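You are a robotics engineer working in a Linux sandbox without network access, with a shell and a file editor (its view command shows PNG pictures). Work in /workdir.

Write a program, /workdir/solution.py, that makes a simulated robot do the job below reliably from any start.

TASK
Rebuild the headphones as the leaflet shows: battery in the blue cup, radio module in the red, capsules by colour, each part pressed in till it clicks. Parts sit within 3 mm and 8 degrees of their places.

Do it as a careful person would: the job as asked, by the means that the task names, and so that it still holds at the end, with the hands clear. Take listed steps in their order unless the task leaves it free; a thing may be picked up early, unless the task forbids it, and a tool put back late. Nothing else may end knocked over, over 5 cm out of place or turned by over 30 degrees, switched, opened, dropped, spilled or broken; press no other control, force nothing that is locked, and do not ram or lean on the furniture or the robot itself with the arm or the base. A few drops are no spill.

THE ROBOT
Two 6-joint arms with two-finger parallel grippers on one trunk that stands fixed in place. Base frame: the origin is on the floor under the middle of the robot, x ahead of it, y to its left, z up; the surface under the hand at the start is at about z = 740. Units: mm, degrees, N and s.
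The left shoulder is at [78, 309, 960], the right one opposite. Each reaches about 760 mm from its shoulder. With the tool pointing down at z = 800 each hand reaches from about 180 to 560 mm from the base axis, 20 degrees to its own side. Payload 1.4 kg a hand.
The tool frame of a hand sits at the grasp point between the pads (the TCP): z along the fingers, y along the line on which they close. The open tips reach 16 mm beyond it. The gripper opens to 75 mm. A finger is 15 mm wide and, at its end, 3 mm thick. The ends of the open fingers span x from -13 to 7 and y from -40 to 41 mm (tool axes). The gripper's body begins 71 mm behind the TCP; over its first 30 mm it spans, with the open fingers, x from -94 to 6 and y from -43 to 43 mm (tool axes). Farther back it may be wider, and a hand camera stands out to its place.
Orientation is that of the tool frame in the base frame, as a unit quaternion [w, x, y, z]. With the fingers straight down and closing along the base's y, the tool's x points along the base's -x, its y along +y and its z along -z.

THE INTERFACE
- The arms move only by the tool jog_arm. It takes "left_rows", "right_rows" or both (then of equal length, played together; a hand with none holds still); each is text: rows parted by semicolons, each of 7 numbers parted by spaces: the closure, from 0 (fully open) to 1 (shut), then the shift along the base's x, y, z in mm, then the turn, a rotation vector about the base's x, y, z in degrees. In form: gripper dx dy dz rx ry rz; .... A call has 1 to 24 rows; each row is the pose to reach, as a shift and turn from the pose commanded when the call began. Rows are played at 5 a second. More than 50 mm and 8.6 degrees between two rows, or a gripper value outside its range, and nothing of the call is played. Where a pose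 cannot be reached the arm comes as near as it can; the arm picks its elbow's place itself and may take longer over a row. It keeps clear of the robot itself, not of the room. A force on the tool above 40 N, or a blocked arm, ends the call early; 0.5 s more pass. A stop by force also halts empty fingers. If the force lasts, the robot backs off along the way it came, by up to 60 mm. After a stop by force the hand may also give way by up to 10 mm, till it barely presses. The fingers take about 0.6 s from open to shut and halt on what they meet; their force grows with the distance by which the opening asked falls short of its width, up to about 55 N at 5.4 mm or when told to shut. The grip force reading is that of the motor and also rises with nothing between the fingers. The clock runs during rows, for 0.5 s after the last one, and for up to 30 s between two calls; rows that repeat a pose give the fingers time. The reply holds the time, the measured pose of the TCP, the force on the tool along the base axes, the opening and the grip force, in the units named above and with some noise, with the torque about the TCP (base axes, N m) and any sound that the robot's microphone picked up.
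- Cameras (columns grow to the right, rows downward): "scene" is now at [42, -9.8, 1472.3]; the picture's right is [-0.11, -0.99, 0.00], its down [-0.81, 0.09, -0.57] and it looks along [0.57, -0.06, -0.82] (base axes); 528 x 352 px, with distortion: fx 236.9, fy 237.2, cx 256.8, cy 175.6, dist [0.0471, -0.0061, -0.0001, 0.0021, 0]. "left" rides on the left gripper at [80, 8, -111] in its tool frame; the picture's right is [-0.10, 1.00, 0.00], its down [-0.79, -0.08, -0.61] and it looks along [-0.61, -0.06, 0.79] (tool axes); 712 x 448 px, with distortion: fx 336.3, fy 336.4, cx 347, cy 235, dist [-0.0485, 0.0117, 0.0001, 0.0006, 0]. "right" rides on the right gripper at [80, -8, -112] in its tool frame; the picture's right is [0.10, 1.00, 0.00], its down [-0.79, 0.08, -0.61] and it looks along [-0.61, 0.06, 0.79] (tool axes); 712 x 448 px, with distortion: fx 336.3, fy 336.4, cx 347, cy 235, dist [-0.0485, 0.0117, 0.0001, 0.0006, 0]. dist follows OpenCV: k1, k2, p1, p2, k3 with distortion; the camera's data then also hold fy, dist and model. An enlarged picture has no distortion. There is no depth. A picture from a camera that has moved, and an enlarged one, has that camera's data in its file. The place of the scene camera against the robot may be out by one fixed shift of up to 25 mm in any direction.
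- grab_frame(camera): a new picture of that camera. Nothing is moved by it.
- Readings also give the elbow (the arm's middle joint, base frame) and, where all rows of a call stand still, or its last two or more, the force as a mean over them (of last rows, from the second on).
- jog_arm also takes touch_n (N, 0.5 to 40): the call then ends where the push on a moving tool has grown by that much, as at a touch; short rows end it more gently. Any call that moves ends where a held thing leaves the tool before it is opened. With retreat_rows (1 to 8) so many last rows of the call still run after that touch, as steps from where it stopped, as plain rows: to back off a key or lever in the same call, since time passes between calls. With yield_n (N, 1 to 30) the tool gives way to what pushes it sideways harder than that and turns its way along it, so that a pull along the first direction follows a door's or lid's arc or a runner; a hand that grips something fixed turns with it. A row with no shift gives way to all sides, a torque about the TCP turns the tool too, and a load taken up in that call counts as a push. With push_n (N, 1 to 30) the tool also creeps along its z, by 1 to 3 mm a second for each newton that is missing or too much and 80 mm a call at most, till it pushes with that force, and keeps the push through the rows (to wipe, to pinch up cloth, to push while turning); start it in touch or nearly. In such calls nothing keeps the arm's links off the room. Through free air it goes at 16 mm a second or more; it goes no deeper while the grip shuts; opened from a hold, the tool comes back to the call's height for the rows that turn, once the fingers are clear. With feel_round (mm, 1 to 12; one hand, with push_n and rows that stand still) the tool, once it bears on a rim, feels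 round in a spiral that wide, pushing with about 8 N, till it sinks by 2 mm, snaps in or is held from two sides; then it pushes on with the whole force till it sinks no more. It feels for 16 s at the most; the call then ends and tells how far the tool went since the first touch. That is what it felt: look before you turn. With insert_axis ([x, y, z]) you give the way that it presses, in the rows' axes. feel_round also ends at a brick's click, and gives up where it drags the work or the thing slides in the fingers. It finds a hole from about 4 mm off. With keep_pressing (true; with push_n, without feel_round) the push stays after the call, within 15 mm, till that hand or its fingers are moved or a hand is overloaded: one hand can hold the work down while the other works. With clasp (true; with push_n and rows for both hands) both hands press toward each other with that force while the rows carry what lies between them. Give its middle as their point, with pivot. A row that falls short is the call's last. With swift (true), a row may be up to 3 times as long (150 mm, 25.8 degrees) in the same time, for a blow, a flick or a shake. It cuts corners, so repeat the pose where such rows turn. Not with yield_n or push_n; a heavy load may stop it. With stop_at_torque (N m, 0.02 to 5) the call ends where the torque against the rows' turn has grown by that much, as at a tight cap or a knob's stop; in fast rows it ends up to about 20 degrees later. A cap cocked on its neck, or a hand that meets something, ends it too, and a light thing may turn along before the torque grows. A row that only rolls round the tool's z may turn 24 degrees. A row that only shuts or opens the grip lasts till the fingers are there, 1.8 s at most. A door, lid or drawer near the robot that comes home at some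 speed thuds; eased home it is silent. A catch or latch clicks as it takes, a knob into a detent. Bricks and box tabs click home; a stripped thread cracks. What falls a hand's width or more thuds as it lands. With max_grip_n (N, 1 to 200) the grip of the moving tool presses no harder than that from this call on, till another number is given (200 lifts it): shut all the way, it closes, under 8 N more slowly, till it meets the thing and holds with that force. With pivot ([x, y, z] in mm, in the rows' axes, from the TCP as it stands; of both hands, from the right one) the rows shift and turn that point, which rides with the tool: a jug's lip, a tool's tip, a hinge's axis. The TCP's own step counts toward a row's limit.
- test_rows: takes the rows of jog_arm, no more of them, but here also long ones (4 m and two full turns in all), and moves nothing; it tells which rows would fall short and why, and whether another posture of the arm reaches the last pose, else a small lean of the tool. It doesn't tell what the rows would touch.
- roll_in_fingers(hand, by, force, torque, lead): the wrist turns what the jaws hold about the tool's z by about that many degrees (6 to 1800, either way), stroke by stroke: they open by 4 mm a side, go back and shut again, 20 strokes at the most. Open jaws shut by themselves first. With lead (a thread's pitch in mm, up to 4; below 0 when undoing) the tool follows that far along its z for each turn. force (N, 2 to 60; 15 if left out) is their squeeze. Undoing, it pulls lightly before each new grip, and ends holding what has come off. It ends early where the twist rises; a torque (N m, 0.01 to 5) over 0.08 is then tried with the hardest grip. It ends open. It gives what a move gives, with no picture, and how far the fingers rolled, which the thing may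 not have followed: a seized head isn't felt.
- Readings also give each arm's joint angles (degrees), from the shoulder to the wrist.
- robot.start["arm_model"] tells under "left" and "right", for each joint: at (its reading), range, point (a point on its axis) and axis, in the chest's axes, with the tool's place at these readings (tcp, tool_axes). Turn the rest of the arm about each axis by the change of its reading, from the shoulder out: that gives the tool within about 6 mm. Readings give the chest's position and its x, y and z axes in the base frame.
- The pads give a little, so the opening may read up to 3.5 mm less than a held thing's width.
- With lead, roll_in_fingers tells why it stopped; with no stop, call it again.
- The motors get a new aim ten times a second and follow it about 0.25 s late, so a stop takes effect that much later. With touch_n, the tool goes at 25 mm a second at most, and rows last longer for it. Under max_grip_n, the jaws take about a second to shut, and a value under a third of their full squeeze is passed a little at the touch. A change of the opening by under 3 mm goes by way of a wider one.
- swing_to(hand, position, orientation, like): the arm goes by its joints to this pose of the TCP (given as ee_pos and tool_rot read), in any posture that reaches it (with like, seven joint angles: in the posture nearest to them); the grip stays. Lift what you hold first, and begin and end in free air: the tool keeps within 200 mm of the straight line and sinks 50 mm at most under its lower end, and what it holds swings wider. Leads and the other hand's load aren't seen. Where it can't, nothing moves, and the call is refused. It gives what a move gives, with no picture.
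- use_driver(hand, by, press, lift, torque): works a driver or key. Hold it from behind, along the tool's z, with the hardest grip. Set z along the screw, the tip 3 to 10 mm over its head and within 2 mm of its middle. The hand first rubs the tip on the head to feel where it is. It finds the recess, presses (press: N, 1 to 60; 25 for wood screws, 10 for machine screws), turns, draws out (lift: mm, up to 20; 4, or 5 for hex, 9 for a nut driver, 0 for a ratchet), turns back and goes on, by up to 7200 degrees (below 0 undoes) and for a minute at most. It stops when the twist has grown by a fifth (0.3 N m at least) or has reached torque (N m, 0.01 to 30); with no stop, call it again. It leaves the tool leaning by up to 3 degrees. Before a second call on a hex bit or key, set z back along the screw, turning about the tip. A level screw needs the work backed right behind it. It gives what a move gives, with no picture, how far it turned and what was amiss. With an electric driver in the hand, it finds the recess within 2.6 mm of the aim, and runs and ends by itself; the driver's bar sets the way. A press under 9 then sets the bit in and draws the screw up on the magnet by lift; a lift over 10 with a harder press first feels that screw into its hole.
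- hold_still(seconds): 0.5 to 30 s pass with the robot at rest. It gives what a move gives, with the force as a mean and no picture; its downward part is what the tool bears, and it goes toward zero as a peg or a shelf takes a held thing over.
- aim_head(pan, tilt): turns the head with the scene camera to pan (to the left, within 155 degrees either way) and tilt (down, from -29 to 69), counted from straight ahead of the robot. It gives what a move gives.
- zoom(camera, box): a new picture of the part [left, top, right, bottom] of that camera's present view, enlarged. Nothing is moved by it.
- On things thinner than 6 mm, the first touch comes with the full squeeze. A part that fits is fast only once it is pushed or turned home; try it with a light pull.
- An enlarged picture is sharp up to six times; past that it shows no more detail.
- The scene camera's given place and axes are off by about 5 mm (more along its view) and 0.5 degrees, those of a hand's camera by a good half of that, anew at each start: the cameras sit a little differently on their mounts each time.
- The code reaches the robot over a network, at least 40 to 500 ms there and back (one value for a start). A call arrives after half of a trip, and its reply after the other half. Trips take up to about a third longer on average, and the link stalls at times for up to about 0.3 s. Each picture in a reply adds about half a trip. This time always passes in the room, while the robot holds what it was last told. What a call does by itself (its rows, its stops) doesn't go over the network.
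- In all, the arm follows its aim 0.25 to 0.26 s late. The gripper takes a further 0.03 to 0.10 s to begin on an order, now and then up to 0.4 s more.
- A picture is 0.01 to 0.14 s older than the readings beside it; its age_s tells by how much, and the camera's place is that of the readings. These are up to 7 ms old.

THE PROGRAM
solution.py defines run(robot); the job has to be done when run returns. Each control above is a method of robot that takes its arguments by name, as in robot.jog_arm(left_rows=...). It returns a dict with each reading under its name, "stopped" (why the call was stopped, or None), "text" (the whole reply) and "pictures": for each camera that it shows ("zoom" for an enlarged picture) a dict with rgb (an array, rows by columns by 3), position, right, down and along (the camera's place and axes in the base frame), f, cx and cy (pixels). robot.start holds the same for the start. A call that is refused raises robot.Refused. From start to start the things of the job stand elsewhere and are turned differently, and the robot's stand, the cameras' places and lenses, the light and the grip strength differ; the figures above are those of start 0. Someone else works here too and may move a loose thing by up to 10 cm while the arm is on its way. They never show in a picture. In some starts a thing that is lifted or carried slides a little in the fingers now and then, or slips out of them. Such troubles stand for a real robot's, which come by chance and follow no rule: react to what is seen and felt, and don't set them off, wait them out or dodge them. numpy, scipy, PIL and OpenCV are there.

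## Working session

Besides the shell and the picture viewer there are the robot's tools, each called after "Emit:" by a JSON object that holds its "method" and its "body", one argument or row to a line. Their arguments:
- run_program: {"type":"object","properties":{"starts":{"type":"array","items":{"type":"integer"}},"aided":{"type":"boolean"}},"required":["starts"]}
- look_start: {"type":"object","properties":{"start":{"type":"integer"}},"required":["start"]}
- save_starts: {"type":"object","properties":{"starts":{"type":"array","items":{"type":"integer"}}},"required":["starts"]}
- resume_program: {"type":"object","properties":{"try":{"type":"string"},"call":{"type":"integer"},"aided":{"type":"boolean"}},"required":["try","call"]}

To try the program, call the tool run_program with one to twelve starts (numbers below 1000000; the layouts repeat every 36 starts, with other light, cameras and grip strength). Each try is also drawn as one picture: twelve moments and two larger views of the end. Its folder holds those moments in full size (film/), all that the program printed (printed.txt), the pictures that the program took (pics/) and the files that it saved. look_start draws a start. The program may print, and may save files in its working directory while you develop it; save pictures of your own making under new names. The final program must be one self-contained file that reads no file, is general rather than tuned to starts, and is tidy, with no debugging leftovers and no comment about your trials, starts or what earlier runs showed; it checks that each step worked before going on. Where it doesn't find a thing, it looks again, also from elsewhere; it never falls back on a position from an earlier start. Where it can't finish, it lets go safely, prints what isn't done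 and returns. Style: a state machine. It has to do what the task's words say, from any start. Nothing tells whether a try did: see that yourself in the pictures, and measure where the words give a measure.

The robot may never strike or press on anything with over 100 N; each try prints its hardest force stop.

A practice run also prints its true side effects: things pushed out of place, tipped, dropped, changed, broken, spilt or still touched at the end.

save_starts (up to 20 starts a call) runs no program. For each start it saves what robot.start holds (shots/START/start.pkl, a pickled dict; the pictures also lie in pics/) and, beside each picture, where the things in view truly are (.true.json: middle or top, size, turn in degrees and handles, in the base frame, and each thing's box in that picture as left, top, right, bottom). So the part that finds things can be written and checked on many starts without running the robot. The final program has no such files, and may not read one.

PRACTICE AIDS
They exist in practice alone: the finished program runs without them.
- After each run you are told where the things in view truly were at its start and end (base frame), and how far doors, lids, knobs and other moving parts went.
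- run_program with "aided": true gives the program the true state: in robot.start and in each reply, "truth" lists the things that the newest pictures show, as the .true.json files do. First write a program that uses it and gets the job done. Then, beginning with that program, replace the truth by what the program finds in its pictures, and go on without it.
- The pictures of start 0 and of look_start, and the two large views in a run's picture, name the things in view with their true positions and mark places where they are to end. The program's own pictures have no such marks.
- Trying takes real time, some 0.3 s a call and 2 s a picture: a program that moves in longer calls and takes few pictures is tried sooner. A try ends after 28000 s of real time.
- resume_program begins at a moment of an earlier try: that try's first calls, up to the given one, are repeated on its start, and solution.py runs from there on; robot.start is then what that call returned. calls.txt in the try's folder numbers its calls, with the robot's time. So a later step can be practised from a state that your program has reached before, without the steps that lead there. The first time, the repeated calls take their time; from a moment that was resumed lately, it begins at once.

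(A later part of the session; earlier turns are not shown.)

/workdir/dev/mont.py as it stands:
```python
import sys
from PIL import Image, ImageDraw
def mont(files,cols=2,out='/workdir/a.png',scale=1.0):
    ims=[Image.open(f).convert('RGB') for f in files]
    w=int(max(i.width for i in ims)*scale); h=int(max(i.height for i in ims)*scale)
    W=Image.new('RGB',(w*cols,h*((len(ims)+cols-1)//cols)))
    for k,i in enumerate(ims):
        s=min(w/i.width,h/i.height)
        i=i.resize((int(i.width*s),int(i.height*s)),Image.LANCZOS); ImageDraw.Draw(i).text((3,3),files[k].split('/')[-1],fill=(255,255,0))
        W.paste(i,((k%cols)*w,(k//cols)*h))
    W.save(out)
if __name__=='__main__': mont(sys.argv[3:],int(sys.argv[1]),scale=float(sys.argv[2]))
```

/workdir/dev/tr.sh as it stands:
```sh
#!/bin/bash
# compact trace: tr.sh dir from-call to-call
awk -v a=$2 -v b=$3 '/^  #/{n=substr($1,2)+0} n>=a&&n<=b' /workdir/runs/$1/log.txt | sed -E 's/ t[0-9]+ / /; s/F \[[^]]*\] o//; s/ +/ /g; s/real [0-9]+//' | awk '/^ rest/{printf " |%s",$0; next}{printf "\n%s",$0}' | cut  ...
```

```bash
cd /workdir; cat src/g_job.py; cat dev/build.py dev/devsol.sh
```

```text
# ---------------------------------------------------------------------------- the job

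VANTAGE = pose((45, 0, -105))
GRIPPED = np.array([1.5, 0.7, 0.5, 0.7, 0.7, 1.5])
SLID = np.array([3.0, 0.7, 3.0, 2.0, 3.0, 2.0])
TOUCHED = np.array([2.0, 2.0, 0, 0, 0, 1.5])
SET_DOWN = np.array([6, 6, 0.05, 0.05, 0.05, 6])
RELEASE_PLAY = 14.0
PLANS_PER_STEP, SCANS_PER_STEP = 20, 4
MOVES_PER_GRIP, PRESSES_PER_GRIP = 16, 2


class Job:
    """The state machine. Each state is a method that returns the next state, or None at the end."""

    def __init__(self, robot):
        self.link, self.belief = Link(robot), Belief()
        self.head = Head(self.link, self.belief)
        self.arms = {side: Arm(self.link, side, self.belief) for side in SIDES}
        self.world = World(self.belief)
        self.planner = Planner(self.world)
        self.steps = [step for stage in STAGES for step in stage]
        self.arm = self.move = self.held = self.gripped = self.imprint = self.target = None
        self.plans = self.scans = self.moves = self.presses = self.clicks_before = 0
        self.surveyed = False

    # ------------------------------------------------------------------------ helpers

    def use(self, side):
        """Makes one arm the working one, with the other out of the way."""
        for arm in self.arms.values():
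            if arm.side != side:
                arm.park()
        self.arm = self.arms[side]

    def survey(self):
        for arm in self.arms.values():
            arm.park()
        self.world.survey(self.head, self.head.shoot())

    def view(self, point, sides=tuple(SIDES), yaws=None, turn=0, detail=None):
        """Takes a hand's picture of a point on the table, along one of the yaws or turn off the arm's line."""
        options = []
        for side in sides:
            line_of_arm = np.degrees(np.arctan2(*(point - shoulder(side))[1::-1]))
            for yaw, pitch, back in product(yaws or [line_of_arm + turn], (5, 15, 25), (0, 40, 80, 120)):
                tool = tool_pose(point, yaw, pitch) @ VANTAGE @ pose((back, 0, 0))
                tool[2, 3] = max(tool[2, 3], TABLE + 100)
                options.append((reach_costs(side, tool) + pitch / 25 + back / 40, side, tool))
        cost, side, tool = min(options, key=lambda option: option[0])
        if not np.isfinite(cost):
            return None
        self.use(side)
        self.arm.closure = 0.0
        self.arm.travel(tool)
        return self.arm.shoot(detail)

    def missing(self):
        """A thing to look for before going on, or None. One that is not needed yet gets a single scan."""
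        lost = [thing for thing in [self.world.frame] + self.world.parts if not thing.found]
        at_hand = any(part.found and part.kind is self.steps[0].kind for part in self.world.parts)
        needed = [thing for thing in lost if thing is self.world.frame or thing.kind is self.steps[0].kind and not at_hand]
        return next(iter(needed if needed or self.scans else lost), None)

    def see_held(self, shot, spreads):
        """Finds how the part sits in the fingers, within spreads of where it sat. Returns how well it shows."""
        shape, expected = self.move.thing.kind.shape, inverse(self.arm.mount) @ self.held
        axes = in_axes(self.held) @ carried(self.held[:3, 3] - (0, 0, TIP - 5))
        spread = axes @ np.diag(spreads ** 2) @ axes.T
        steps = self.world.random.multivariate_normal(np.zeros(6), spread, 20 if spreads is SLID else 0)
        starts = [expected] + [expected @ pose(step[:3], step[3:]) for step in steps]
        fit = shot.best_fit(shape, starts, 3 * spreads[0], expected, spread)
        if fit.good(0.45, 12):
            self.held = self.arm.mount @ fit.pose
        self.imprint = Imprint(shot, shape, inverse(self.arm.mount) @ self.held)
        return fit.share

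    def sits_well(self, shot):
        """Whether the part has stayed in the fingers, or slid only a little. Hides what is behind it."""
        if not self.imprint.is_in(shot) and self.see_held(shot, SLID) < 0.55:
            return False
        shot.covers.append(apply(inverse(self.arm.mount) @ self.held, self.move.thing.kind.hull()))
        slide = twist(self.held @ inverse(self.gripped))
        return norm(slide[:3]) < 5 and norm(slide[3:]) < 7

    def holding(self):
        return -5 < self.arm.opening - self.move.width < 4

    def clicked(self):
        return self.move.step is not None and self.link.clicks > self.clicks_before

    def destination(self, frame):
        """The tool's pose that puts the held part at its goal, with the frame at this pose."""
        move = self.move
        goal = frame @ move.goal if move.step else move.goal
        if not move.thing.kind.period:
            goal = goal @ pose(turn=(0, 0, -yaw_of(inverse(move.hold @ self.held))))
        return goal @ inverse(self.held)

    def let_go(self):
        """Opens the fingers, still bearing down a little, and takes them straight up."""
        arm = self.arm
        if arm.lag > 14:
            arm.shift((0, 0, arm.lag - 12, 0, 0, 0), 8)
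        arm.set_opening(max(arm.opening, min(self.move.opening, self.move.width + RELEASE_PLAY)))
        arm.go(raised(arm.tool, HOVER), 10)
        self.held = None

    def press_down(self):
        """Lowers the tool to its target, feels round if it is held up, and presses till the part clicks."""
        arm, spirals = self.arm, [3.5, 5.5, 7.5, 9.0]
        self.belief.loosen(self.world.frame.slots, TOUCHED)
        for _ in range(40):
            rest = gap(arm.tool, self.target)
            held_up = arm.lag > (10 if rest[2] < -0.5 else 18)
            if self.clicked() or rest[2] > 8 or arm.lag > (26 if spirals or rest[2] > -2.5 else FREE_LAG):
                break
            if held_up and spirals:
                moved = arm.shift([*rest[:2], 0, 0, 0, 0]) and (self.clicked() or arm.stir(spirals.pop(0)))
            else:
                moved = arm.shift([*(0.6 * rest[:2] * (arm.lag < 6)), -max(2, arm.lag / 4), 0, 0, 0])
            if not moved:
                break

    def foot_height(self, tool):
        """How far the lowest point of the held part is over the table, with the tool at this pose."""
        return apply(tool @ self.held, self.move.thing.kind.hull())[:, 2].min() - TABLE

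    def fail(self, tool):
        """Makes the planner avoid this pose of the working hand."""
        self.planner.failures[self.arm.side].append(tool)

    # ------------------------------------------------------------------------ states: finding

    def set_up(self):
        """Finds the things with the scene camera."""
        for pan, tilt in ((0, 57), (20, 50), (-20, 50)):
            self.link.call("aim_head", pan=pan, tilt=tilt)
            self.survey()
            if self.world.frame.found:
                self.world.mark_ground()
                return self.calibrate
        return self.give_up

    def calibrate(self):
        """Each hand looks at the frame from three sides, which shows the errors of its arm."""
        world = self.world
        for side in SIDES:
            measured = False
            for turn in (0, 45, -45):
                shot = self.view(apply(world.frame.pose, (0, 40, 15)), [side], turn=turn)
                if shot:
                    measured = measured or self.arm.measure_mount(shot)
                    world.confirm(self.arm, shot, world.frame)
                    world.glance(self.arm, shot, world.frame)
        return self.plan

    def plan(self):
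        if not self.steps:
            return self.finish
        self.plans += 1
        if self.plans > PLANS_PER_STEP or self.scans > SCANS_PER_STEP:
            return self.give_up
        if self.missing():
            return self.scan if self.surveyed else self.hunt
        if self.steps[0].kind is CUSHION and not self.world.parts[0].oriented:
            return self.find_slot
        self.world.mark_ground()
        self.move = self.planner.next_move(self.steps)
        if not self.move:
            self.planner.forget_failures()
        return self.approach if self.move else self.hunt

    def hunt(self):
        """Looks over the whole table with the scene camera."""
        self.survey()
        self.surveyed = True
        return self.plan

    def scan(self):
        """Looks for the missing thing with the hands' cameras: where it was last, then all over the table."""
        world, thing = self.world, self.missing()
        last = thing.pose[:2, 3]
        grid = np.array(list(product(range(280, 760, 130), range(-260, 261, 130))), float)
        grid = grid[depth_in(world.ground, grid) > -30]
        self.surveyed, self.scans = False, self.scans + 1
        for spot, turn in [(last, 0), (last, 45)] + [(spot, 0) for spot in grid[np.argsort(norm(grid - last))]]:
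            shot = self.view(np.append(spot, TABLE + 15), turn=turn)
            if shot and world.search(self.arm, shot, thing, spot, 130):
                break
        return self.plan

    def find_slot(self):
        """Looks at an end of the cushion to learn on which side its slot lies."""
        cushion = self.world.parts[0]
        middle, yaw = apply(cushion.pose, (0, 0, 13)), yaw_of(cushion.pose)
        shot = self.view(middle, yaws=[yaw + turn for turn in (0, 180, 20, -20, 160, -160)], detail=middle)
        if shot and self.world.look(self.arm, shot, cushion):
            self.world.orient(self.arm, shot, cushion)
        return self.plan

    # ------------------------------------------------------------------------ states: taking

    def approach(self):
        """Brings the open hand over the thing, and from there just over its top."""
        move, thing = self.move, self.move.thing
        self.use(move.side)
        arm, planned = self.arm, thing.pose
        arm.closure = 1 - move.opening / FULL_OPENING
        if not arm.travel(raised(planned @ move.hold, HOVER)):
            self.fail(planned @ move.hold)
            return self.plan
        for low in (True, False):
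            shot = arm.shoot()
            if not self.world.look(arm, shot, thing):
                return self.plan
            self.surveyed = False
            moved = gap(planned, thing.pose)
            if self.world.look_around(arm, shot, thing) or norm(moved[:2]) > 15 or abs(moved[5]) > 10:
                return self.plan
            if low:
                arm.go(raised(thing.pose @ move.hold, 23))
        return self.grasp

    def grasp(self):
        """Lowers the fingers round the thing, or into it, and shuts them."""
        arm, move = self.arm, self.move
        self.target = grip = move.thing.pose @ move.hold
        self.moves, self.presses, self.clicks_before = 0, 0, self.link.clicks
        rest = arm.settle(grip)
        if norm(rest[:2]) < 4 and abs(rest[2]) < 5 or not move.width and norm(rest[:3]) < 10:
            arm.set_opening(0)
            if self.holding():
                self.held = inverse(move.hold)
                self.held[[0, 2], 3] = (inverse(arm.tool) @ move.thing.pose)[[0, 2], 3]
                if not self.clicked():
                    return self.drag if move.thing is self.world.frame or not move.width else self.lift
        if self.clicked():
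            return self.release
        self.fail(grip)
        self.let_go()
        return self.plan

    def drag(self):
        """Slides the thing over the table."""
        arm, move, world = self.arm, self.move, self.world
        middle = pose((0, 56, 0))
        path = between(move.thing.pose @ middle, move.goal @ middle) @ inverse(middle)
        touched = min(world.done, key=lambda step: norm(step.seat[:3, 3] - move.hold[:3, 3]), default=None)
        arm.play([arm.reading_for(raised(place @ move.hold, -2 if move.width else 0)) for place in path], (8, 2.5))
        move.thing.put(level(arm.tool @ self.held), SET_DOWN)
        self.let_go()
        if self.link.clicks < self.clicks_before and touched:
            world.part_from(touched)
            self.steps.insert(0, touched)
        return self.review

    def review(self):
        """Looks where the thing that was let go has come to lie."""
        self.world.look(self.arm, self.arm.shoot(), self.move.thing)
        return self.plan

    def lift(self):
        """Lifts the part a little, and looks how it sits in the fingers."""
        self.move.thing.found = False
        self.arm.go(raised(self.arm.tool, 20), 6)
        if not self.holding():
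            return self.recover
        share = self.see_held(self.arm.shoot(), GRIPPED)
        self.gripped = self.held
        return self.carry if share > 0.3 else self.put_back

    def carry(self):
        """Takes the part over its goal, just clear of the others."""
        self.moves += 1
        if self.moves > MOVES_PER_GRIP + 5:
            return self.give_up
        height = self.world.obstacles()[:, 3].max(initial=TABLE + self.world.frame.kind.height) + 20 - TABLE
        self.target = self.destination(self.world.frame.pose)
        rise = height - self.foot_height(self.target)
        arrived = self.arm.travel(raised(self.target, min(rise, HOVER)), self.target[2, 3] + rise)
        if not self.holding():
            return self.recover
        if not arrived:
            return self.put_back
        return self.align if self.move.step else self.set_down

    # ------------------------------------------------------------------------ states: placing

    def align(self):
        """Brings the part just over its seat, as the hand's camera sees both."""
        arm, world, frame = self.arm, self.world, self.world.frame
        if not self.holding():
            return self.recover
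        self.moves += 1
        shot = arm.shoot()
        if self.moves > MOVES_PER_GRIP or not (self.sits_well(shot) and world.look(arm, shot, frame)):
            return self.put_back
        self.target = self.destination(arm.tool @ arm.mount @ frame.sighting)
        above = raised(self.target, self.move.thing.kind.entry + 5)
        rest = gap(arm.tool, above)
        if norm(rest[:2]) < 2.5 and abs(rest[2]) < 4 and norm(rest[3:]) < 1.5:
            return self.insert
        if norm(rest[:2]) > 15 or norm(rest[3:]) > 6:
            return self.carry if np.isfinite(reach_costs(arm.side, above)) else self.put_back
        if norm(rest[:2]) > 5:
            arm.shift(rest * (1, 1, 0, 1, 1, 1), 8)
        elif arm.settle(above, 1.5)[2] < -4 and arm.blocked:
            return self.withdraw
        return self.align

    def insert(self):
        """Presses the part in till it clicks."""
        self.press_down()
        return self.release if self.clicked() else self.withdraw

    def withdraw(self):
        """Lifts a part that has not gone in, to aim it anew."""
        arm = self.arm
        self.presses += 1
        arm.play([arm.read], (8, 3))
        if self.clicked():
            return self.release
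        if not self.holding():
            return self.recover
        arm.go(raised(arm.tool, max(self.move.thing.kind.entry + gap(arm.tool, self.target)[2], 0) + 12), 4)
        return self.align if self.presses < PRESSES_PER_GRIP else self.put_back

    def release(self):
        """Presses a part that has clicked a little further, and lets it go."""
        if self.arm.lag < 10:
            self.arm.shift((0, 0, -3, 0, 0, 0))
        self.let_go()
        return self.inspect

    def inspect(self):
        """Checks that the catch has not given again. If it has, the part lies loose on its seat."""
        world, part = self.world, self.move.thing
        if not self.clicked():
            self.fail(self.target)
            part.put(world.frame.pose @ self.move.goal, ON_SEAT)
            return self.review
        world.join(self.steps.pop(0), part)
        self.plans = self.scans = 0
        self.belief.loosen(world.frame.slots, TOUCHED)
        world.confirm(self.arm, self.arm.shoot(), world.frame)
        return self.plan

    def put_back(self):
        """Gives up this grip, and lays the part on the table to take it anew."""
        if not self.holding():
            return self.recover
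        self.fail(self.destination(self.world.frame.pose))
        self.move = self.planner.lay_aside(self.move)
        return self.carry

    def set_down(self):
        """Lowers the part onto the table. If it meets something else, another place is tried."""
        arm = self.arm
        arm.go(raised(arm.tool, 25 - self.foot_height(arm.tool)), 6)
        if arm.lower(self.target[2, 3] - 1.5) > 12 and self.holding():
            return self.put_back
        self.move.thing.put(level(arm.tool @ self.held), SET_DOWN)
        self.let_go()
        return self.review

    def recover(self):
        """The part has left the fingers, and is looked for under the hand."""
        if self.clicked():
            return self.release
        thing = self.move.thing
        thing.put(level(self.arm.tool @ self.held), ON_TABLE)
        thing.found = thing.oriented = False
        self.let_go()
        self.surveyed = True
        return self.plan

    # ------------------------------------------------------------------------ states: ending

    def finish(self):
        for arm in self.arms.values():
            arm.park()
        print("The headphones are rebuilt.")

    def give_up(self):
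        if self.held is not None:
            self.arm.lower(self.arm.tool[2, 3] - self.foot_height(self.arm.tool))
            self.let_go()
        for arm in self.arms.values():
            arm.park()
        print("Not done:", ", ".join(f"{step.kind.name} ({step.cup or 'band'})" for step in self.steps))


def run(robot):
    job = Job(robot)
    state = job.set_up
    while state:
        try:
            state = state()
        except robot.Refused as refusal:
            print("The robot refused a call:", refusal)
            state = None if state == job.give_up else job.give_up
"""concatenates src into solution.py"""
import glob
s=''.join(open(f).read() for f in sorted(glob.glob('/workdir/src/[a-z]_*.py')))
open('/workdir/solution.py','w').write(s)
print(len(s.split('\n')),'lines')
cat > /workdir/solution.py <<'F'
import sys; sys.path.insert(0,'/workdir/dev')
import devjob
def run(robot): devjob.main(robot)
F
```

```bash
cd /workdir; python3 dev/build.py; python3 -m py_compile solution.py && echo ok; awk 'length>120{print FILENAME": "FNR": "length}' src/*.py; python3 -m pyflakes solution.py 2>&1 | head; python3 - <<'E'
import re,ast,collections
s=open('/workdir/solution.py').read()
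t=ast.parse(s)
names=set()
for n in ast.walk(t):
    if isinstance(n,(ast.FunctionDef,ast.ClassDef)): names.add(n.name)
    if isinstance(n,ast.Name) and isinstance(n.ctx,ast.Store): names.add(n.id)
    if isinstance(n,ast.Attribute) and isinstance(n.ctx,ast.Store): names.add(n.attr)
    if isinstance(n,ast.arg): names.add(n.arg)
for n in sorted(names):
    c=len(re.findall(r'\b'+re.escape(n)+r'\b',s))
    if c<2: print(n,c)
E
cat dev/brief.py; ls runs | tail -30
```

```text
1830 lines
ok
src/c_vision.py: 155: 124
src/c_vision.py: 181: 123
src/c_vision.py: 199: 126
src/e_things.py: 266: 125
src/g_job.py: 64: 123
python3.13: No module named pyflakes
__add__ 1
run 1
tilt_of 1
import sys,re,glob
def brief(d):
    o=[]; ins=0; txt=open(d+'/log.txt').read().split('\n'); on=False
    for l in txt:
        s=l.strip()
        m=re.match(r'STATE approach real \d+ (\w)\w+ (.*) ([\d.]+) pitch (-?\d+) (\w*)(.*)',s)
        if m: o.append('\n  %s %s%s%s'%(m[2][:9],m[1],m[4],re.sub(' +',' ',m[6]))); on=True; continue
        if not on and 'Error' not in s: continue
        m=re.match(r'STATE (\w+)',s)
        if m and m[1] not in('grasp','lift','review','carry','align','plan','inspect','release','find_slot','drag'): o.append(m[1]+':' if m[1]=='insert' else m[1].upper()); ins=0
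        if s.startswith('#'):
            n=s.split()[0]; ins+=1
            if ' n18 ' in s and o[-1].startswith(('insert','o')): o.append('o')
            h=re.search(r"heard: ([^']*)",s)
            if h: o.append(h[1])
            st=re.search(r' o [\d.]+ ([a-zA-Z][^\[]*)',s)
            if st: o.append('%s STOP(%s)'%(n,st[1][:50]))
        if s.startswith('held'):
            c=[float(x) for x in re.search(r'change \[(.*?)\]',s)[1].split()]; sh=float(s.split()[3])
            if 'False' in s or sh<.7 or abs(c[2])>1.2 or abs(c[4])>2: o.append('%s held(%s %.2f %s)'%(n,s.split()[1][0],sh,c))
        if s.startswith('search'): o.append('%s search(%s %s)'%(n,s.split()[1][:5],'T' if 'True' in s else 'F'))
        if s.startswith(('NOTE','END','File')) or 'Error' in s: o.append(s[:140])
        if s.startswith('CLICKED'):
            c=[float(x) for x in re.search(r'\[(.*?)\]',s)[1].split()]
            if max(map(abs,c[:3]))>1.3 or max(map(abs,c[3:]))>3 or not any(c): o.append('off%s'%c)
        if 'SHORT' in s: o.append(n+'SHORT')
        if 'CLICKED False' in s: o.append('NOCLICK')
    t=' '.join(o); t=re.sub(r'\n  (\S+( \S+)? [lr]-?\d+) +insert: snap(?= *(\n|FIN|END))',r' [\1]',t)
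    print(d.split('/')[-1],re.sub(' +',' ',t))
for a in sys.argv[1:]:
    for d in sorted(glob.glob(f'/workdir/runs/{a}*')): brief(d)
030_start53
030_start54
030_start56
030_start57
030_start59
031_start47
032_start39
032_start53
032_start54
032_start57
032_start72
032_start75
032_start80
032_start83
032_start85
032_start88
032_start90
032_start93
033_start77
033_start78
033_start81
033_start82
033_start84
033_start86
033_start87
033_start89
033_start91
033_start92
033_start94
033_start95
```

View /workdir/start0/pics/000_scene.png

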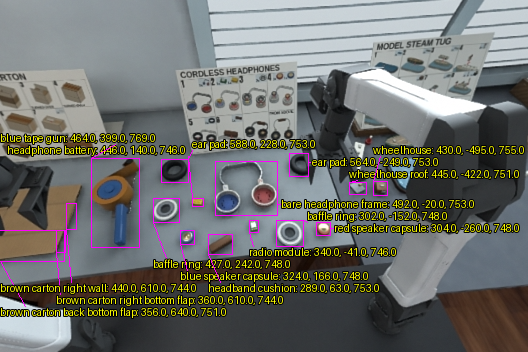

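```bash
cd /workdir; ls; ls runs | head -20; ls runs/001*/ runs/001*/pics 2>/dev/null | head -40
```

```text
__pycache__
a.png
b.png
dev
fallback1.py
pics
runs
shots
solution.py
src
src_bak1
src_bak2
src_bak3
src_bak4
src_bak5
src_bak6
start0
001_start0
004_start0
005_start0
006_start0
007_start0
008_start0
009_start0
010_start0
010_start5
010_start7
011_start0
011_start5
012_start0
012_start1
012_start10
012_start11
012_start2
012_start3
012_start4
012_start5
runs/001_start0/:
calls.txt
film.png
printed.txt
solution.py
z0.png
z1.png
z2.png
z3.png
z4.png
z5.png
z6.png
```

View /workdir/runs/001_start0/z0.png

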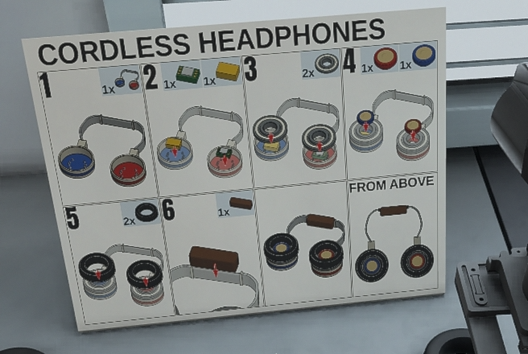

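```bash
cd /workdir; cat runs/001_start0/solution.py; cat runs/001_start0/calls.txt
```

```text
import pickle, numpy as np
from PIL import Image
def run(robot):
    print({k:(v if k not in('pictures',) else list(v)) for k,v in robot.start.items()})
    for i,b in enumerate([[170,60,320,160],[175,65,250,115],[240,65,315,115],[180,105,255,155],[240,105,315,155],[205,155,295,215],[140,150,340,270]]):
        r=robot.zoom(camera="scene",box=b)
        p=r["pictures"]["zoom"]
        print({k:(v if k!='rgb' else v.shape) for k,v in p.items()})
        print(r["text"])
        Image.fromarray(p["rgb"]).save(f"z{i}.png")
    print([k for k in dir(robot) if not k.startswith('_')])
1 0.1 s zoom
2 0.3 s zoom
3 0.6 s zoom
4 0.9 s zoom
5 1.2 s zoom
6 1.4 s zoom
7 1.7 s zoom
```

```bash
cd /workdir; grep -n "tilt_of" dev/*.py | head; cat dev/ed.py; dev/tr.sh 033_start84 165 186 220; ls runs/033_start84/ov | sed -n 1,200p | tr '\n' ' '
```

```text
def sub(f,a,b,n=1):
    f='/workdir/'+f; s=open(f).read(); assert a in s,(f,a); open(f,'w').write(s.replace(a,b,n))
def span(f,a,b,new):
    f='/workdir/'+f; s=open(f).read(); i=s.index(a); j=s.index(b,i+1) if b else len(s); open(f,'w').write(s[:i]+new+s[j:])
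A,B,C,D,E,F,G=['src/'+n+'.py' for n in 'a_head b_shapes c_vision d_arm e_things f_plan g_job'.split()]

 #165 l n7 [0.39 -1.1 1.6 -25.9 0.2 0.1 0.2] [328.7, 204.7, 761.9] 45.7 
 #166 l n3 [1.00 0.0 0.0 0.0 0.0 0.0 0.0] [327.8, 205.2, 761.3] 25.7 
STATE lift 
 #167 l n4 [1.00 0.7 -0.4 20.7 -0.2 -0.2 -0.2] [325.1, 207.4, 779.1] 25.6 
 #169 grab_frame left
 held True share 1.00 n 106 change [ 0.5 -0.1 -0.2 -0.3 0.1 0.4] vs nominal [-0.6 -0.1 -1.9 -0.3 0.1 0.4]
STATE carry 
 #170 l n3 [1.00 -3.2 2.0 38.3 0.4 0.4 -0.1] [322.5, 209.7, 818.3] 25.6 
 #171 l n19 [1.00 196.2 -204.4 2.7 -3.0 -2.0 -88.9] [522.8, 4.5, 823.5] 25.6 
 travel [-2.8 -3.2 -1.2 -0.3 0.2 -0.3]
STATE align 
 #173 grab_frame left
 confirm frame True share 0.67 n 185 chi 6 [ 0.3 0.9 -0.2 0.5 -0.3 -0.1] at [557.5 -38.5 740. ] 92.5
 #174 l n8 [1.00 -3.0 -3.2 -28.0 -0.0 0.7 -0.5] [519.7, 1.6, 797.6] 25.6 
STATE align 
 #176 grab_frame left
 confirm frame False share 0.55 n 120 chi -1 [ 0.4 0.1 -0.3 0.3 -0.1 -0.1] at [557.5 -38.5 740. ] 92.5
 confirm frame False share 0.57 n 125 chi -1 [-0.1 0. -1. 0.8 0.2 -0.4] at [557.5 -38.5 740. ] 92.5
 search frame False at [557.5 -38.5 740. ] 92.5 cpu 1.0
STATE put_back 
STATE carry 
 #177 l n2 [1.00 -0.0 0.4 27.0 -0.3 -0.5 -0.0] [516.9, 3.2, 814.7] 25.6 
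 #178 l n19 [1.00 -191.6 202.9 -15.7 2.2 2.1 89.3] [326.9, 204.3, 807.0] 25.5 
 travel [ 1.9 1.4 -0.3 -0.1 0. 0.6]
STATE set_down 
 #179 l n4 [1.00 -0.1 -0.1 -20.2 -0.0 0.0 0.0] [327.0, 203.2, 786.9] 25.5 
 #180 l n3 [1.00 0.0 0.0 -8.0 0.0 0.0 0.0] [327.6, 203.8, 778.3] 25.5 
 #181 l n3 [1.00 0.0 0.0 -8.0 0.0 0.0 0.0] [327.0, 203.3, 770.1] 25.5 
 #182 l n3 [1.00 0.0 0.0 -8.0 0.0 0.0 0.0] [327.6, 203.4, 762.3] 25.5 
 #183 l n1 [1.00 0.0 0.0 -2.1 0.0 0.0 0.0] [327.8, 203.3, 762.0] 25.5 
 #184 l n1 [1.00 0.0 0.0 -2.0 0.0 0.0 0.0] [327.5, 202.6, 761.6] 25.5 
 #185 l n1 [1.00 0.0 0.0 -2.0 0.0 0.0 0.0] [327.6, 202.8, 761.5] 25.5 
 #186 l n1 [1.00 0.0 0.0 -2.0 0.0 0.0 0.0] [327.7, 203.2, 761.0] 25.5 

0013.jpg 0016.jpg 0020.jpg 0027.jpg 0030.jpg 0034.jpg 0039.jpg 0043.jpg 0046.jpg 0052.jpg 0056.jpg 0062.jpg 0065.jpg 0083.jpg 0090.jpg 0093.jpg 0098.jpg 0102.jpg 0106.jpg 0120.jpg 0126.jpg 0129.jpg 0135.jpg 0139.jpg 0142.jpg 0154.jpg 0161.jpg 0164.jpg 0169.jpg 0173.jpg 0176.jpg 0190.jpg 0201.jpg 0204.jpg 0209.jpg 0213.jpg 0217.jpg 0229.jpg 0236.jpg 0239.jpg 0245.jpg 0249.jpg 0254.jpg 0271.jpg 0275.jpg 0278.jpg 0283.jpg 0287.jpg 0290.jpg 0304.jpg 0308.jpg 0311.jpg 0316.jpg 0320.jpg 0323.jpg 0335.jpg 0341.jpg 0344.jpg 0349.jpg 0353.jpg 0359.jpg 0369.jpg 0374.jpg 0381.jpg 0384.jpg 0389.jpg 0403.jpg 0408.jpg 0411.jpg 0416.jpg 0421.jpg 0424.jpg 0445.jpg 
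```

```bash
cd /workdir; python3 dev/mont.py 2 1 runs/033_start84/ov/0173.jpg runs/033_start84/ov/0176.jpg runs/033_start84/ov/0213.jpg runs/033_start84/ov/0217.jpg
```

```text
(no output)
```

View /workdir/a.png

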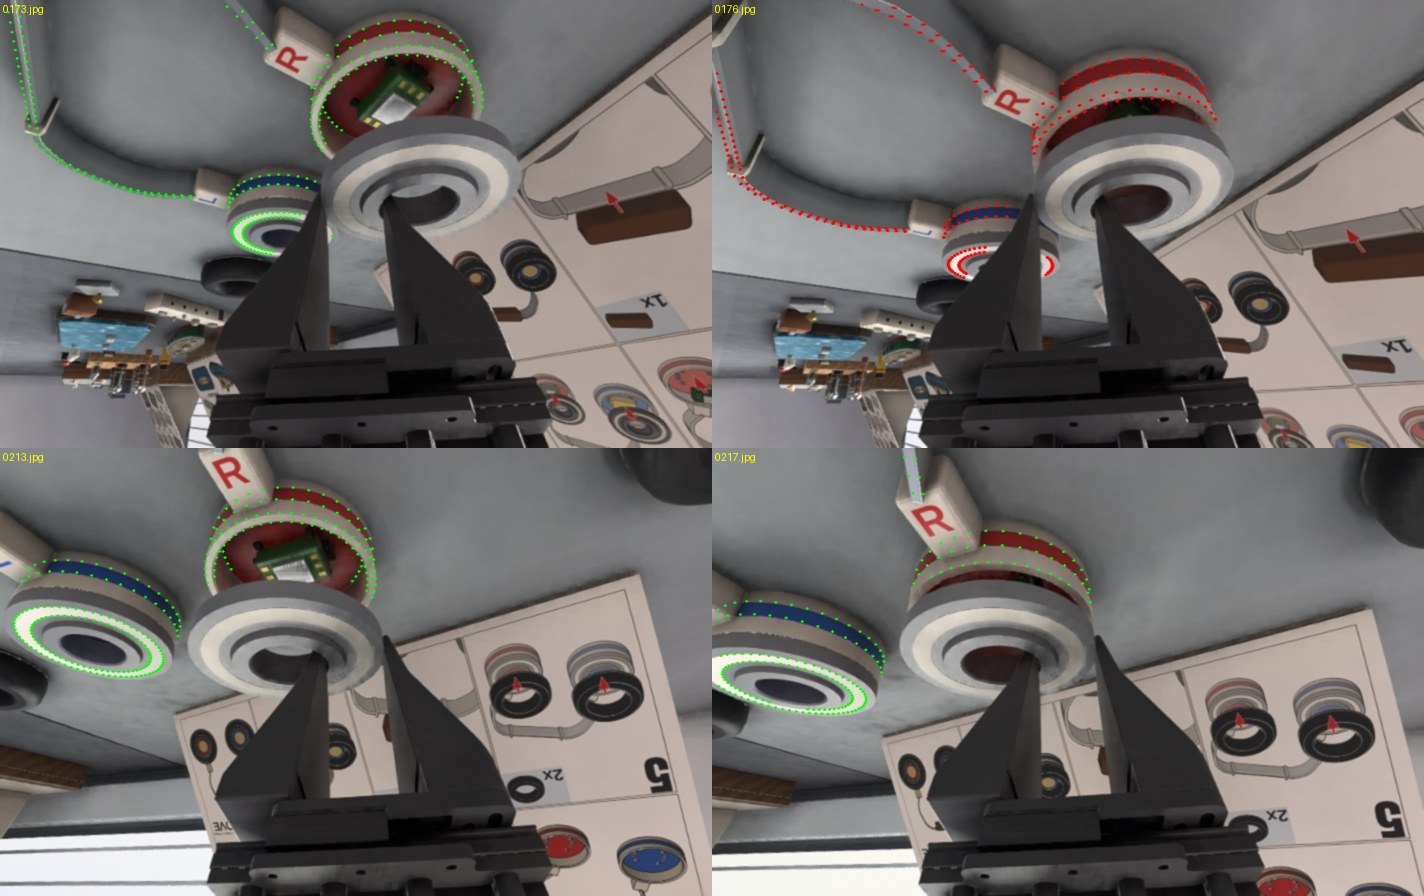

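```bash
cd /workdir; grep -h "confirm frame" runs/03[0-3]*/log.txt | awk '{s=$5; n=$7; k=$3" "int(s*20)/20; c[k]++; t[k]+=n} END{for(k in c) print k, c[k], t[k]/c[k]}' | sort; grep -n "confirm frame False" runs/03[0-3]*/log.txt | awk '$6>0.35' | cut -c1-170 | head -50
```

```text
False 0 3 9
False 0.05 4 14.5
False 0.1 4 20.25
False 0.15 1 67
False 0.2 2 36
False 0.35 1 178
False 0.4 6 136
False 0.45 2 114.5
False 0.5 4 120.75
False 0.55 2 122.5
False 0.6 1 123
False 0.65 2 129.5
False 0.7 1 126
False 0.75 1 228
False 0.85 1 222
True 0.55 4 145.25
True 0.6 35 149.457
True 0.65 108 183.574
True 0.7 206 207.379
True 0.75 275 220.455
True 0.8 339 242.189
True 0.85 225 277.8
True 0.9 56 246.375
True 0.95 5 182
runs/030_start39/log.txt:186:    confirm frame False share 0.70 n 126 chi 62 [  5.1 -26.6   1.1   0.1  -0.   24.5] at [ 439.  -110.2  740. ] 31.0
runs/030_start41/log.txt:24:    confirm frame False share 0.44 n 175 chi -1 [19.1 -0.4  7.   1.1 -5.6 -1.3] at [417.2  19.1 740. ] -82.5
runs/030_start41/log.txt:624:    confirm frame False share 0.86 n 222 chi 102 [ 6.7  8.2  0.8 -0.1 -0.3 -0.1] at [411.7  25.  740. ] -82.9
runs/030_start41/log.txt:696:    confirm frame False share 0.75 n 228 chi 102 [ 2.1  5.1  2.1 -0.2 -0.2 -0. ] at [420.5  20.3 740. ] -83.1
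runs/030_start51/log.txt:292:    confirm frame False share 0.65 n 117 chi 85 [  6.1 -26.6   0.8  -0.    0.1  25.1] at [ 397.1 -166.9  740. ] 29.8
runs/030_start51/log.txt:293:    confirm frame False share 0.63 n 123 chi -1 [ 0.6  5.4  0.2 -0.2 -0.  -4.8] at [ 397.1 -166.9  740. ] 29.8
runs/030_start53/log.txt:300:    confirm frame False share 0.48 n 107 chi -1 [ 1.7  1.2 -0.1  0.7  0.4 -1.2] at [477.4 -13.  740. ] 4.0
runs/030_start53/log.txt:301:    confirm frame False share 0.65 n 142 chi -1 [ 0.5  3.5  0.1 -0.1 -0.1 -3.3] at [477.4 -13.  740. ] 4.0
runs/030_start53/log.txt:330:    confirm frame False share 0.40 n 167 chi -1 [  1.4  11.2  -0.3   0.2  -0.1 -10. ] at [596.7  20.6 740. ] -152.3
runs/030_start53/log.txt:331:    confirm frame False share 0.41 n 161 chi -1 [ 0.7  5.5 -0.4  0.2 -0.1 -4.7] at [596.7  20.6 740. ] -152.3
runs/030_start53/log.txt:421:    confirm frame False share 0.40 n 62 chi -1 [ 2.2  0.4  0.1  0.2 -0.  -0. ] at [534.3 -72.9 740. ] 84.1
runs/030_start53/log.txt:422:    confirm frame False share 0.40 n 63 chi -1 [ 2.8 -0.2 -1.9  0.1 -0.5 -0.1] at [534.3 -72.9 740. ] 84.1
runs/030_start53/log.txt:451:    confirm frame False share 0.37 n 178 chi -1 [ 1.9 -0.1  0.  -0.  -0.1  0.5] at [534.3 -72.9 740. ] 84.1
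runs/030_start53/log.txt:489:    confirm frame False share 0.52 n 110 chi -1 [ 0.3  0.6  0.1 -0.1 -0.2  0. ] at [477.7  -9.5 740. ] 1.0
runs/030_start53/log.txt:490:    confirm frame False share 0.54 n 113 chi -1 [ 0.4  0.6  0.1 -0.2 -0.4  0. ] at [477.7  -9.5 740. ] 1.0
runs/030_start53/log.txt:1130:    confirm frame False share 0.48 n 122 chi -1 [-0.1 -0.   0.  -0.3 -0.  -0.1] at [477.8  -9.4 740. ] 1.1
runs/030_start53/log.txt:1131:    confirm frame False share 0.51 n 130 chi -1 [-0.2  0.   0.4 -0.5 -0.2 -0. ] at [477.8  -9.4 740. ] 1.1
runs/032_start39/log.txt:718:    confirm frame False share 0.50 n 130 chi -1 [ 0.7 -0.3  0.1  0.1 -0.1  0.1] at [561.7 -67.  740. ] 22.9
runs/033_start84/log.txt:25:    confirm frame False share 0.42 n 188 chi -1 [-2.4 11.1 -0.1  2.6  1.7  0.7] at [555.1 -38.4 740. ] 92.4
runs/033_start84/log.txt:301:    confirm frame False share 0.55 n 120 chi -1 [ 0.4  0.1 -0.3  0.3 -0.1 -0.1] at [557.5 -38.5 740. ] 92.5
runs/033_start84/log.txt:302:    confirm frame False share 0.57 n 125 chi -1 [-0.1  0.  -1.   0.8  0.2 -0.4] at [557.5 -38.5 740. ] 92.5
```

```bash
cd /workdir; grep -n "confirm .* share 0.\(4[5-9]\|5[0-9]\)" runs/03[0-3]*/log.txt | grep -v "confirm frame" | cut -c1-170 | awk 'NR%1==0' | head -70; cat dev/devlog.py | head -150
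```

```text
runs/030_start47/log.txt:481:    confirm ear pad True share 0.55 n 53 chi 0 [0.3 0.2 0.2 0.7 0.2 0. ] at [510.3 -31.3 775.6] -11.9
runs/030_start47/log.txt:547:    confirm ear pad False share 0.48 n 47 chi -1 [-0.1  1.1  0.2  0.8 -0.1 -0. ] at [ 503.7 -156.6  775.6] -12.8
runs/030_start51/log.txt:703:    confirm ear pad True share 0.57 n 54 chi 0 [-1.4  0.  -0.3  0.6  0.4 -0. ] at [ 452.3 -134.2  775.2] -87.4
runs/032_start88/log.txt:128:    confirm radio module True share 0.57 n 41 chi 0 [-0.3 -0.2  0.   0.  -0.   0. ] at [376.1 -36.1 740. ] 28.3
"""dev-only: logs calls, overlays and truth; never part of the final program"""
import pickle,time,os,json
import numpy as np, cv2
class Log:
    def __init__(s,robot,G):
        s._r=robot; s.start=robot.start; s.Refused=robot.Refused; s.n=0; s.f=open('log.txt','w'); s.truth=robot.start.get('truth',[]); s.G=G; s.clock=0; s.recs=[]; s.t0=time.process_time(); s.quiet=False
        os.makedirs('ov',exist_ok=True)
    def p(s,*a): print(*a,file=s.f,flush=True)
    def __getattr__(s,name):
        fn=getattr(s._r,name)
        def call(**k):
            s.n+=1; r=fn(**k)
            if r.get('pictures'): s.truth=r.get('truth',s.truth)
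            if name=='jog_arm':
                h='left' if 'left_rows' in k else 'right'; rows=k[h+'_rows'].split(';'); s.clock=r['clock']
                extra=[l for l in r['text'].split('\n') if not l.startswith(('left','right','clock','chest','head','truth','stops so','stopped in'))]+['SHORT '+l[l.index('('):] for l in r['text'].split('\n') if 'out of reach' in l]
                s.p('  #%d t%.0f %s n%d [%s]'%(s.n,r['clock'],h[0],len(rows),' '.join('%.2f'%float(x) if i==0 else '%.1f'%float(x) for i,x in enumerate(rows[-1].split()))),{a:b for a,b in k.items() if 'rows' not in a} or '',r[h+'_ee_pos'],'F',r[h+'_wrist_force'],'o',r[h+'_opening'],r['stopped'] or '',extra or '')
            elif name not in('zoom','hold_still'): s.p('  #%d'%s.n,name,*k.values())
            return r
        return call
def install(G,robot):
    L=Log(robot,G); Shot=G['Shot']; World=G['World']; twist=G['twist']; inverse=G['inverse']
    def draw(shot,shape,T,col):
        if len(shot.views)>2: return
        if not hasattr(shot,'im'): shot.im=np.clip(shot.views[0].rgb,0,255).astype(np.uint8)[...,::-1].copy(); shot.n=L.n
        for view,P,px,n,c,s in Shot(shot.views[:1],shot.covers).edges(shape,T):
            for u in px: cv2.circle(shot.im,tuple(np.round(u*8).astype(int)),6,col,-1,cv2.LINE_AA,3)
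        cv2.imwrite('ov/%04d.jpg'%shot.n,shot.im,[1,88])
    L.draw=draw
    bf=Shot.best_fit
    def best_fit(self,shape,*a):
        f=bf(self,shape,*a); self.last=f; return f
    Shot.best_fit=best_fit
    cf=World.confirm
    def confirm(self,eye,shot,thing,*a):
        e=self.expect(eye,thing)[0]; old=self.surprise; sur=[-1]
        def sp(*b): sur[0]=old(*b); return sur[0]
        self.surprise=sp; ok=cf(self,eye,shot,thing,*a); del self.surprise; f=shot.last
        if not a or sur[0]>12 or a[0]==0.65: L.p('    confirm',thing.kind.name,ok,'share %.2f n %d chi %.0f'%(f.share,f.count,sur[0]),twist(inverse(e)@f.pose).round(1),'at',thing.pose[:3,3].round(1),'%.1f'%G['yaw_of'](thing.pose))
        L.recs.append((L.n,thing.kind.name+(str(len(self.done)) if thing is self.frame else ''),f.pose,list(shot.covers),f.share))
        draw(shot,thing.kind.shape,f.pose,(0,255,0) if ok else (0,0,255)); return ok
    World.confirm=confirm
    se=World.search
    def search(self,eye,shot,thing,*a):
        t=time.process_time(); ok=se(self,eye,shot,thing,*a)
        L.p('    around' if L.quiet else '    search',thing.kind.name,ok,'at',thing.pose[:3,3].round(1),'%.1f'%G['yaw_of'](thing.pose),'cpu %.1f'%(time.process_time()-t))
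        if ok: draw(shot,thing.kind.shape,self.expect(eye,thing)[0],(255,255,0))
        return ok
    World.search=search
    return L
```

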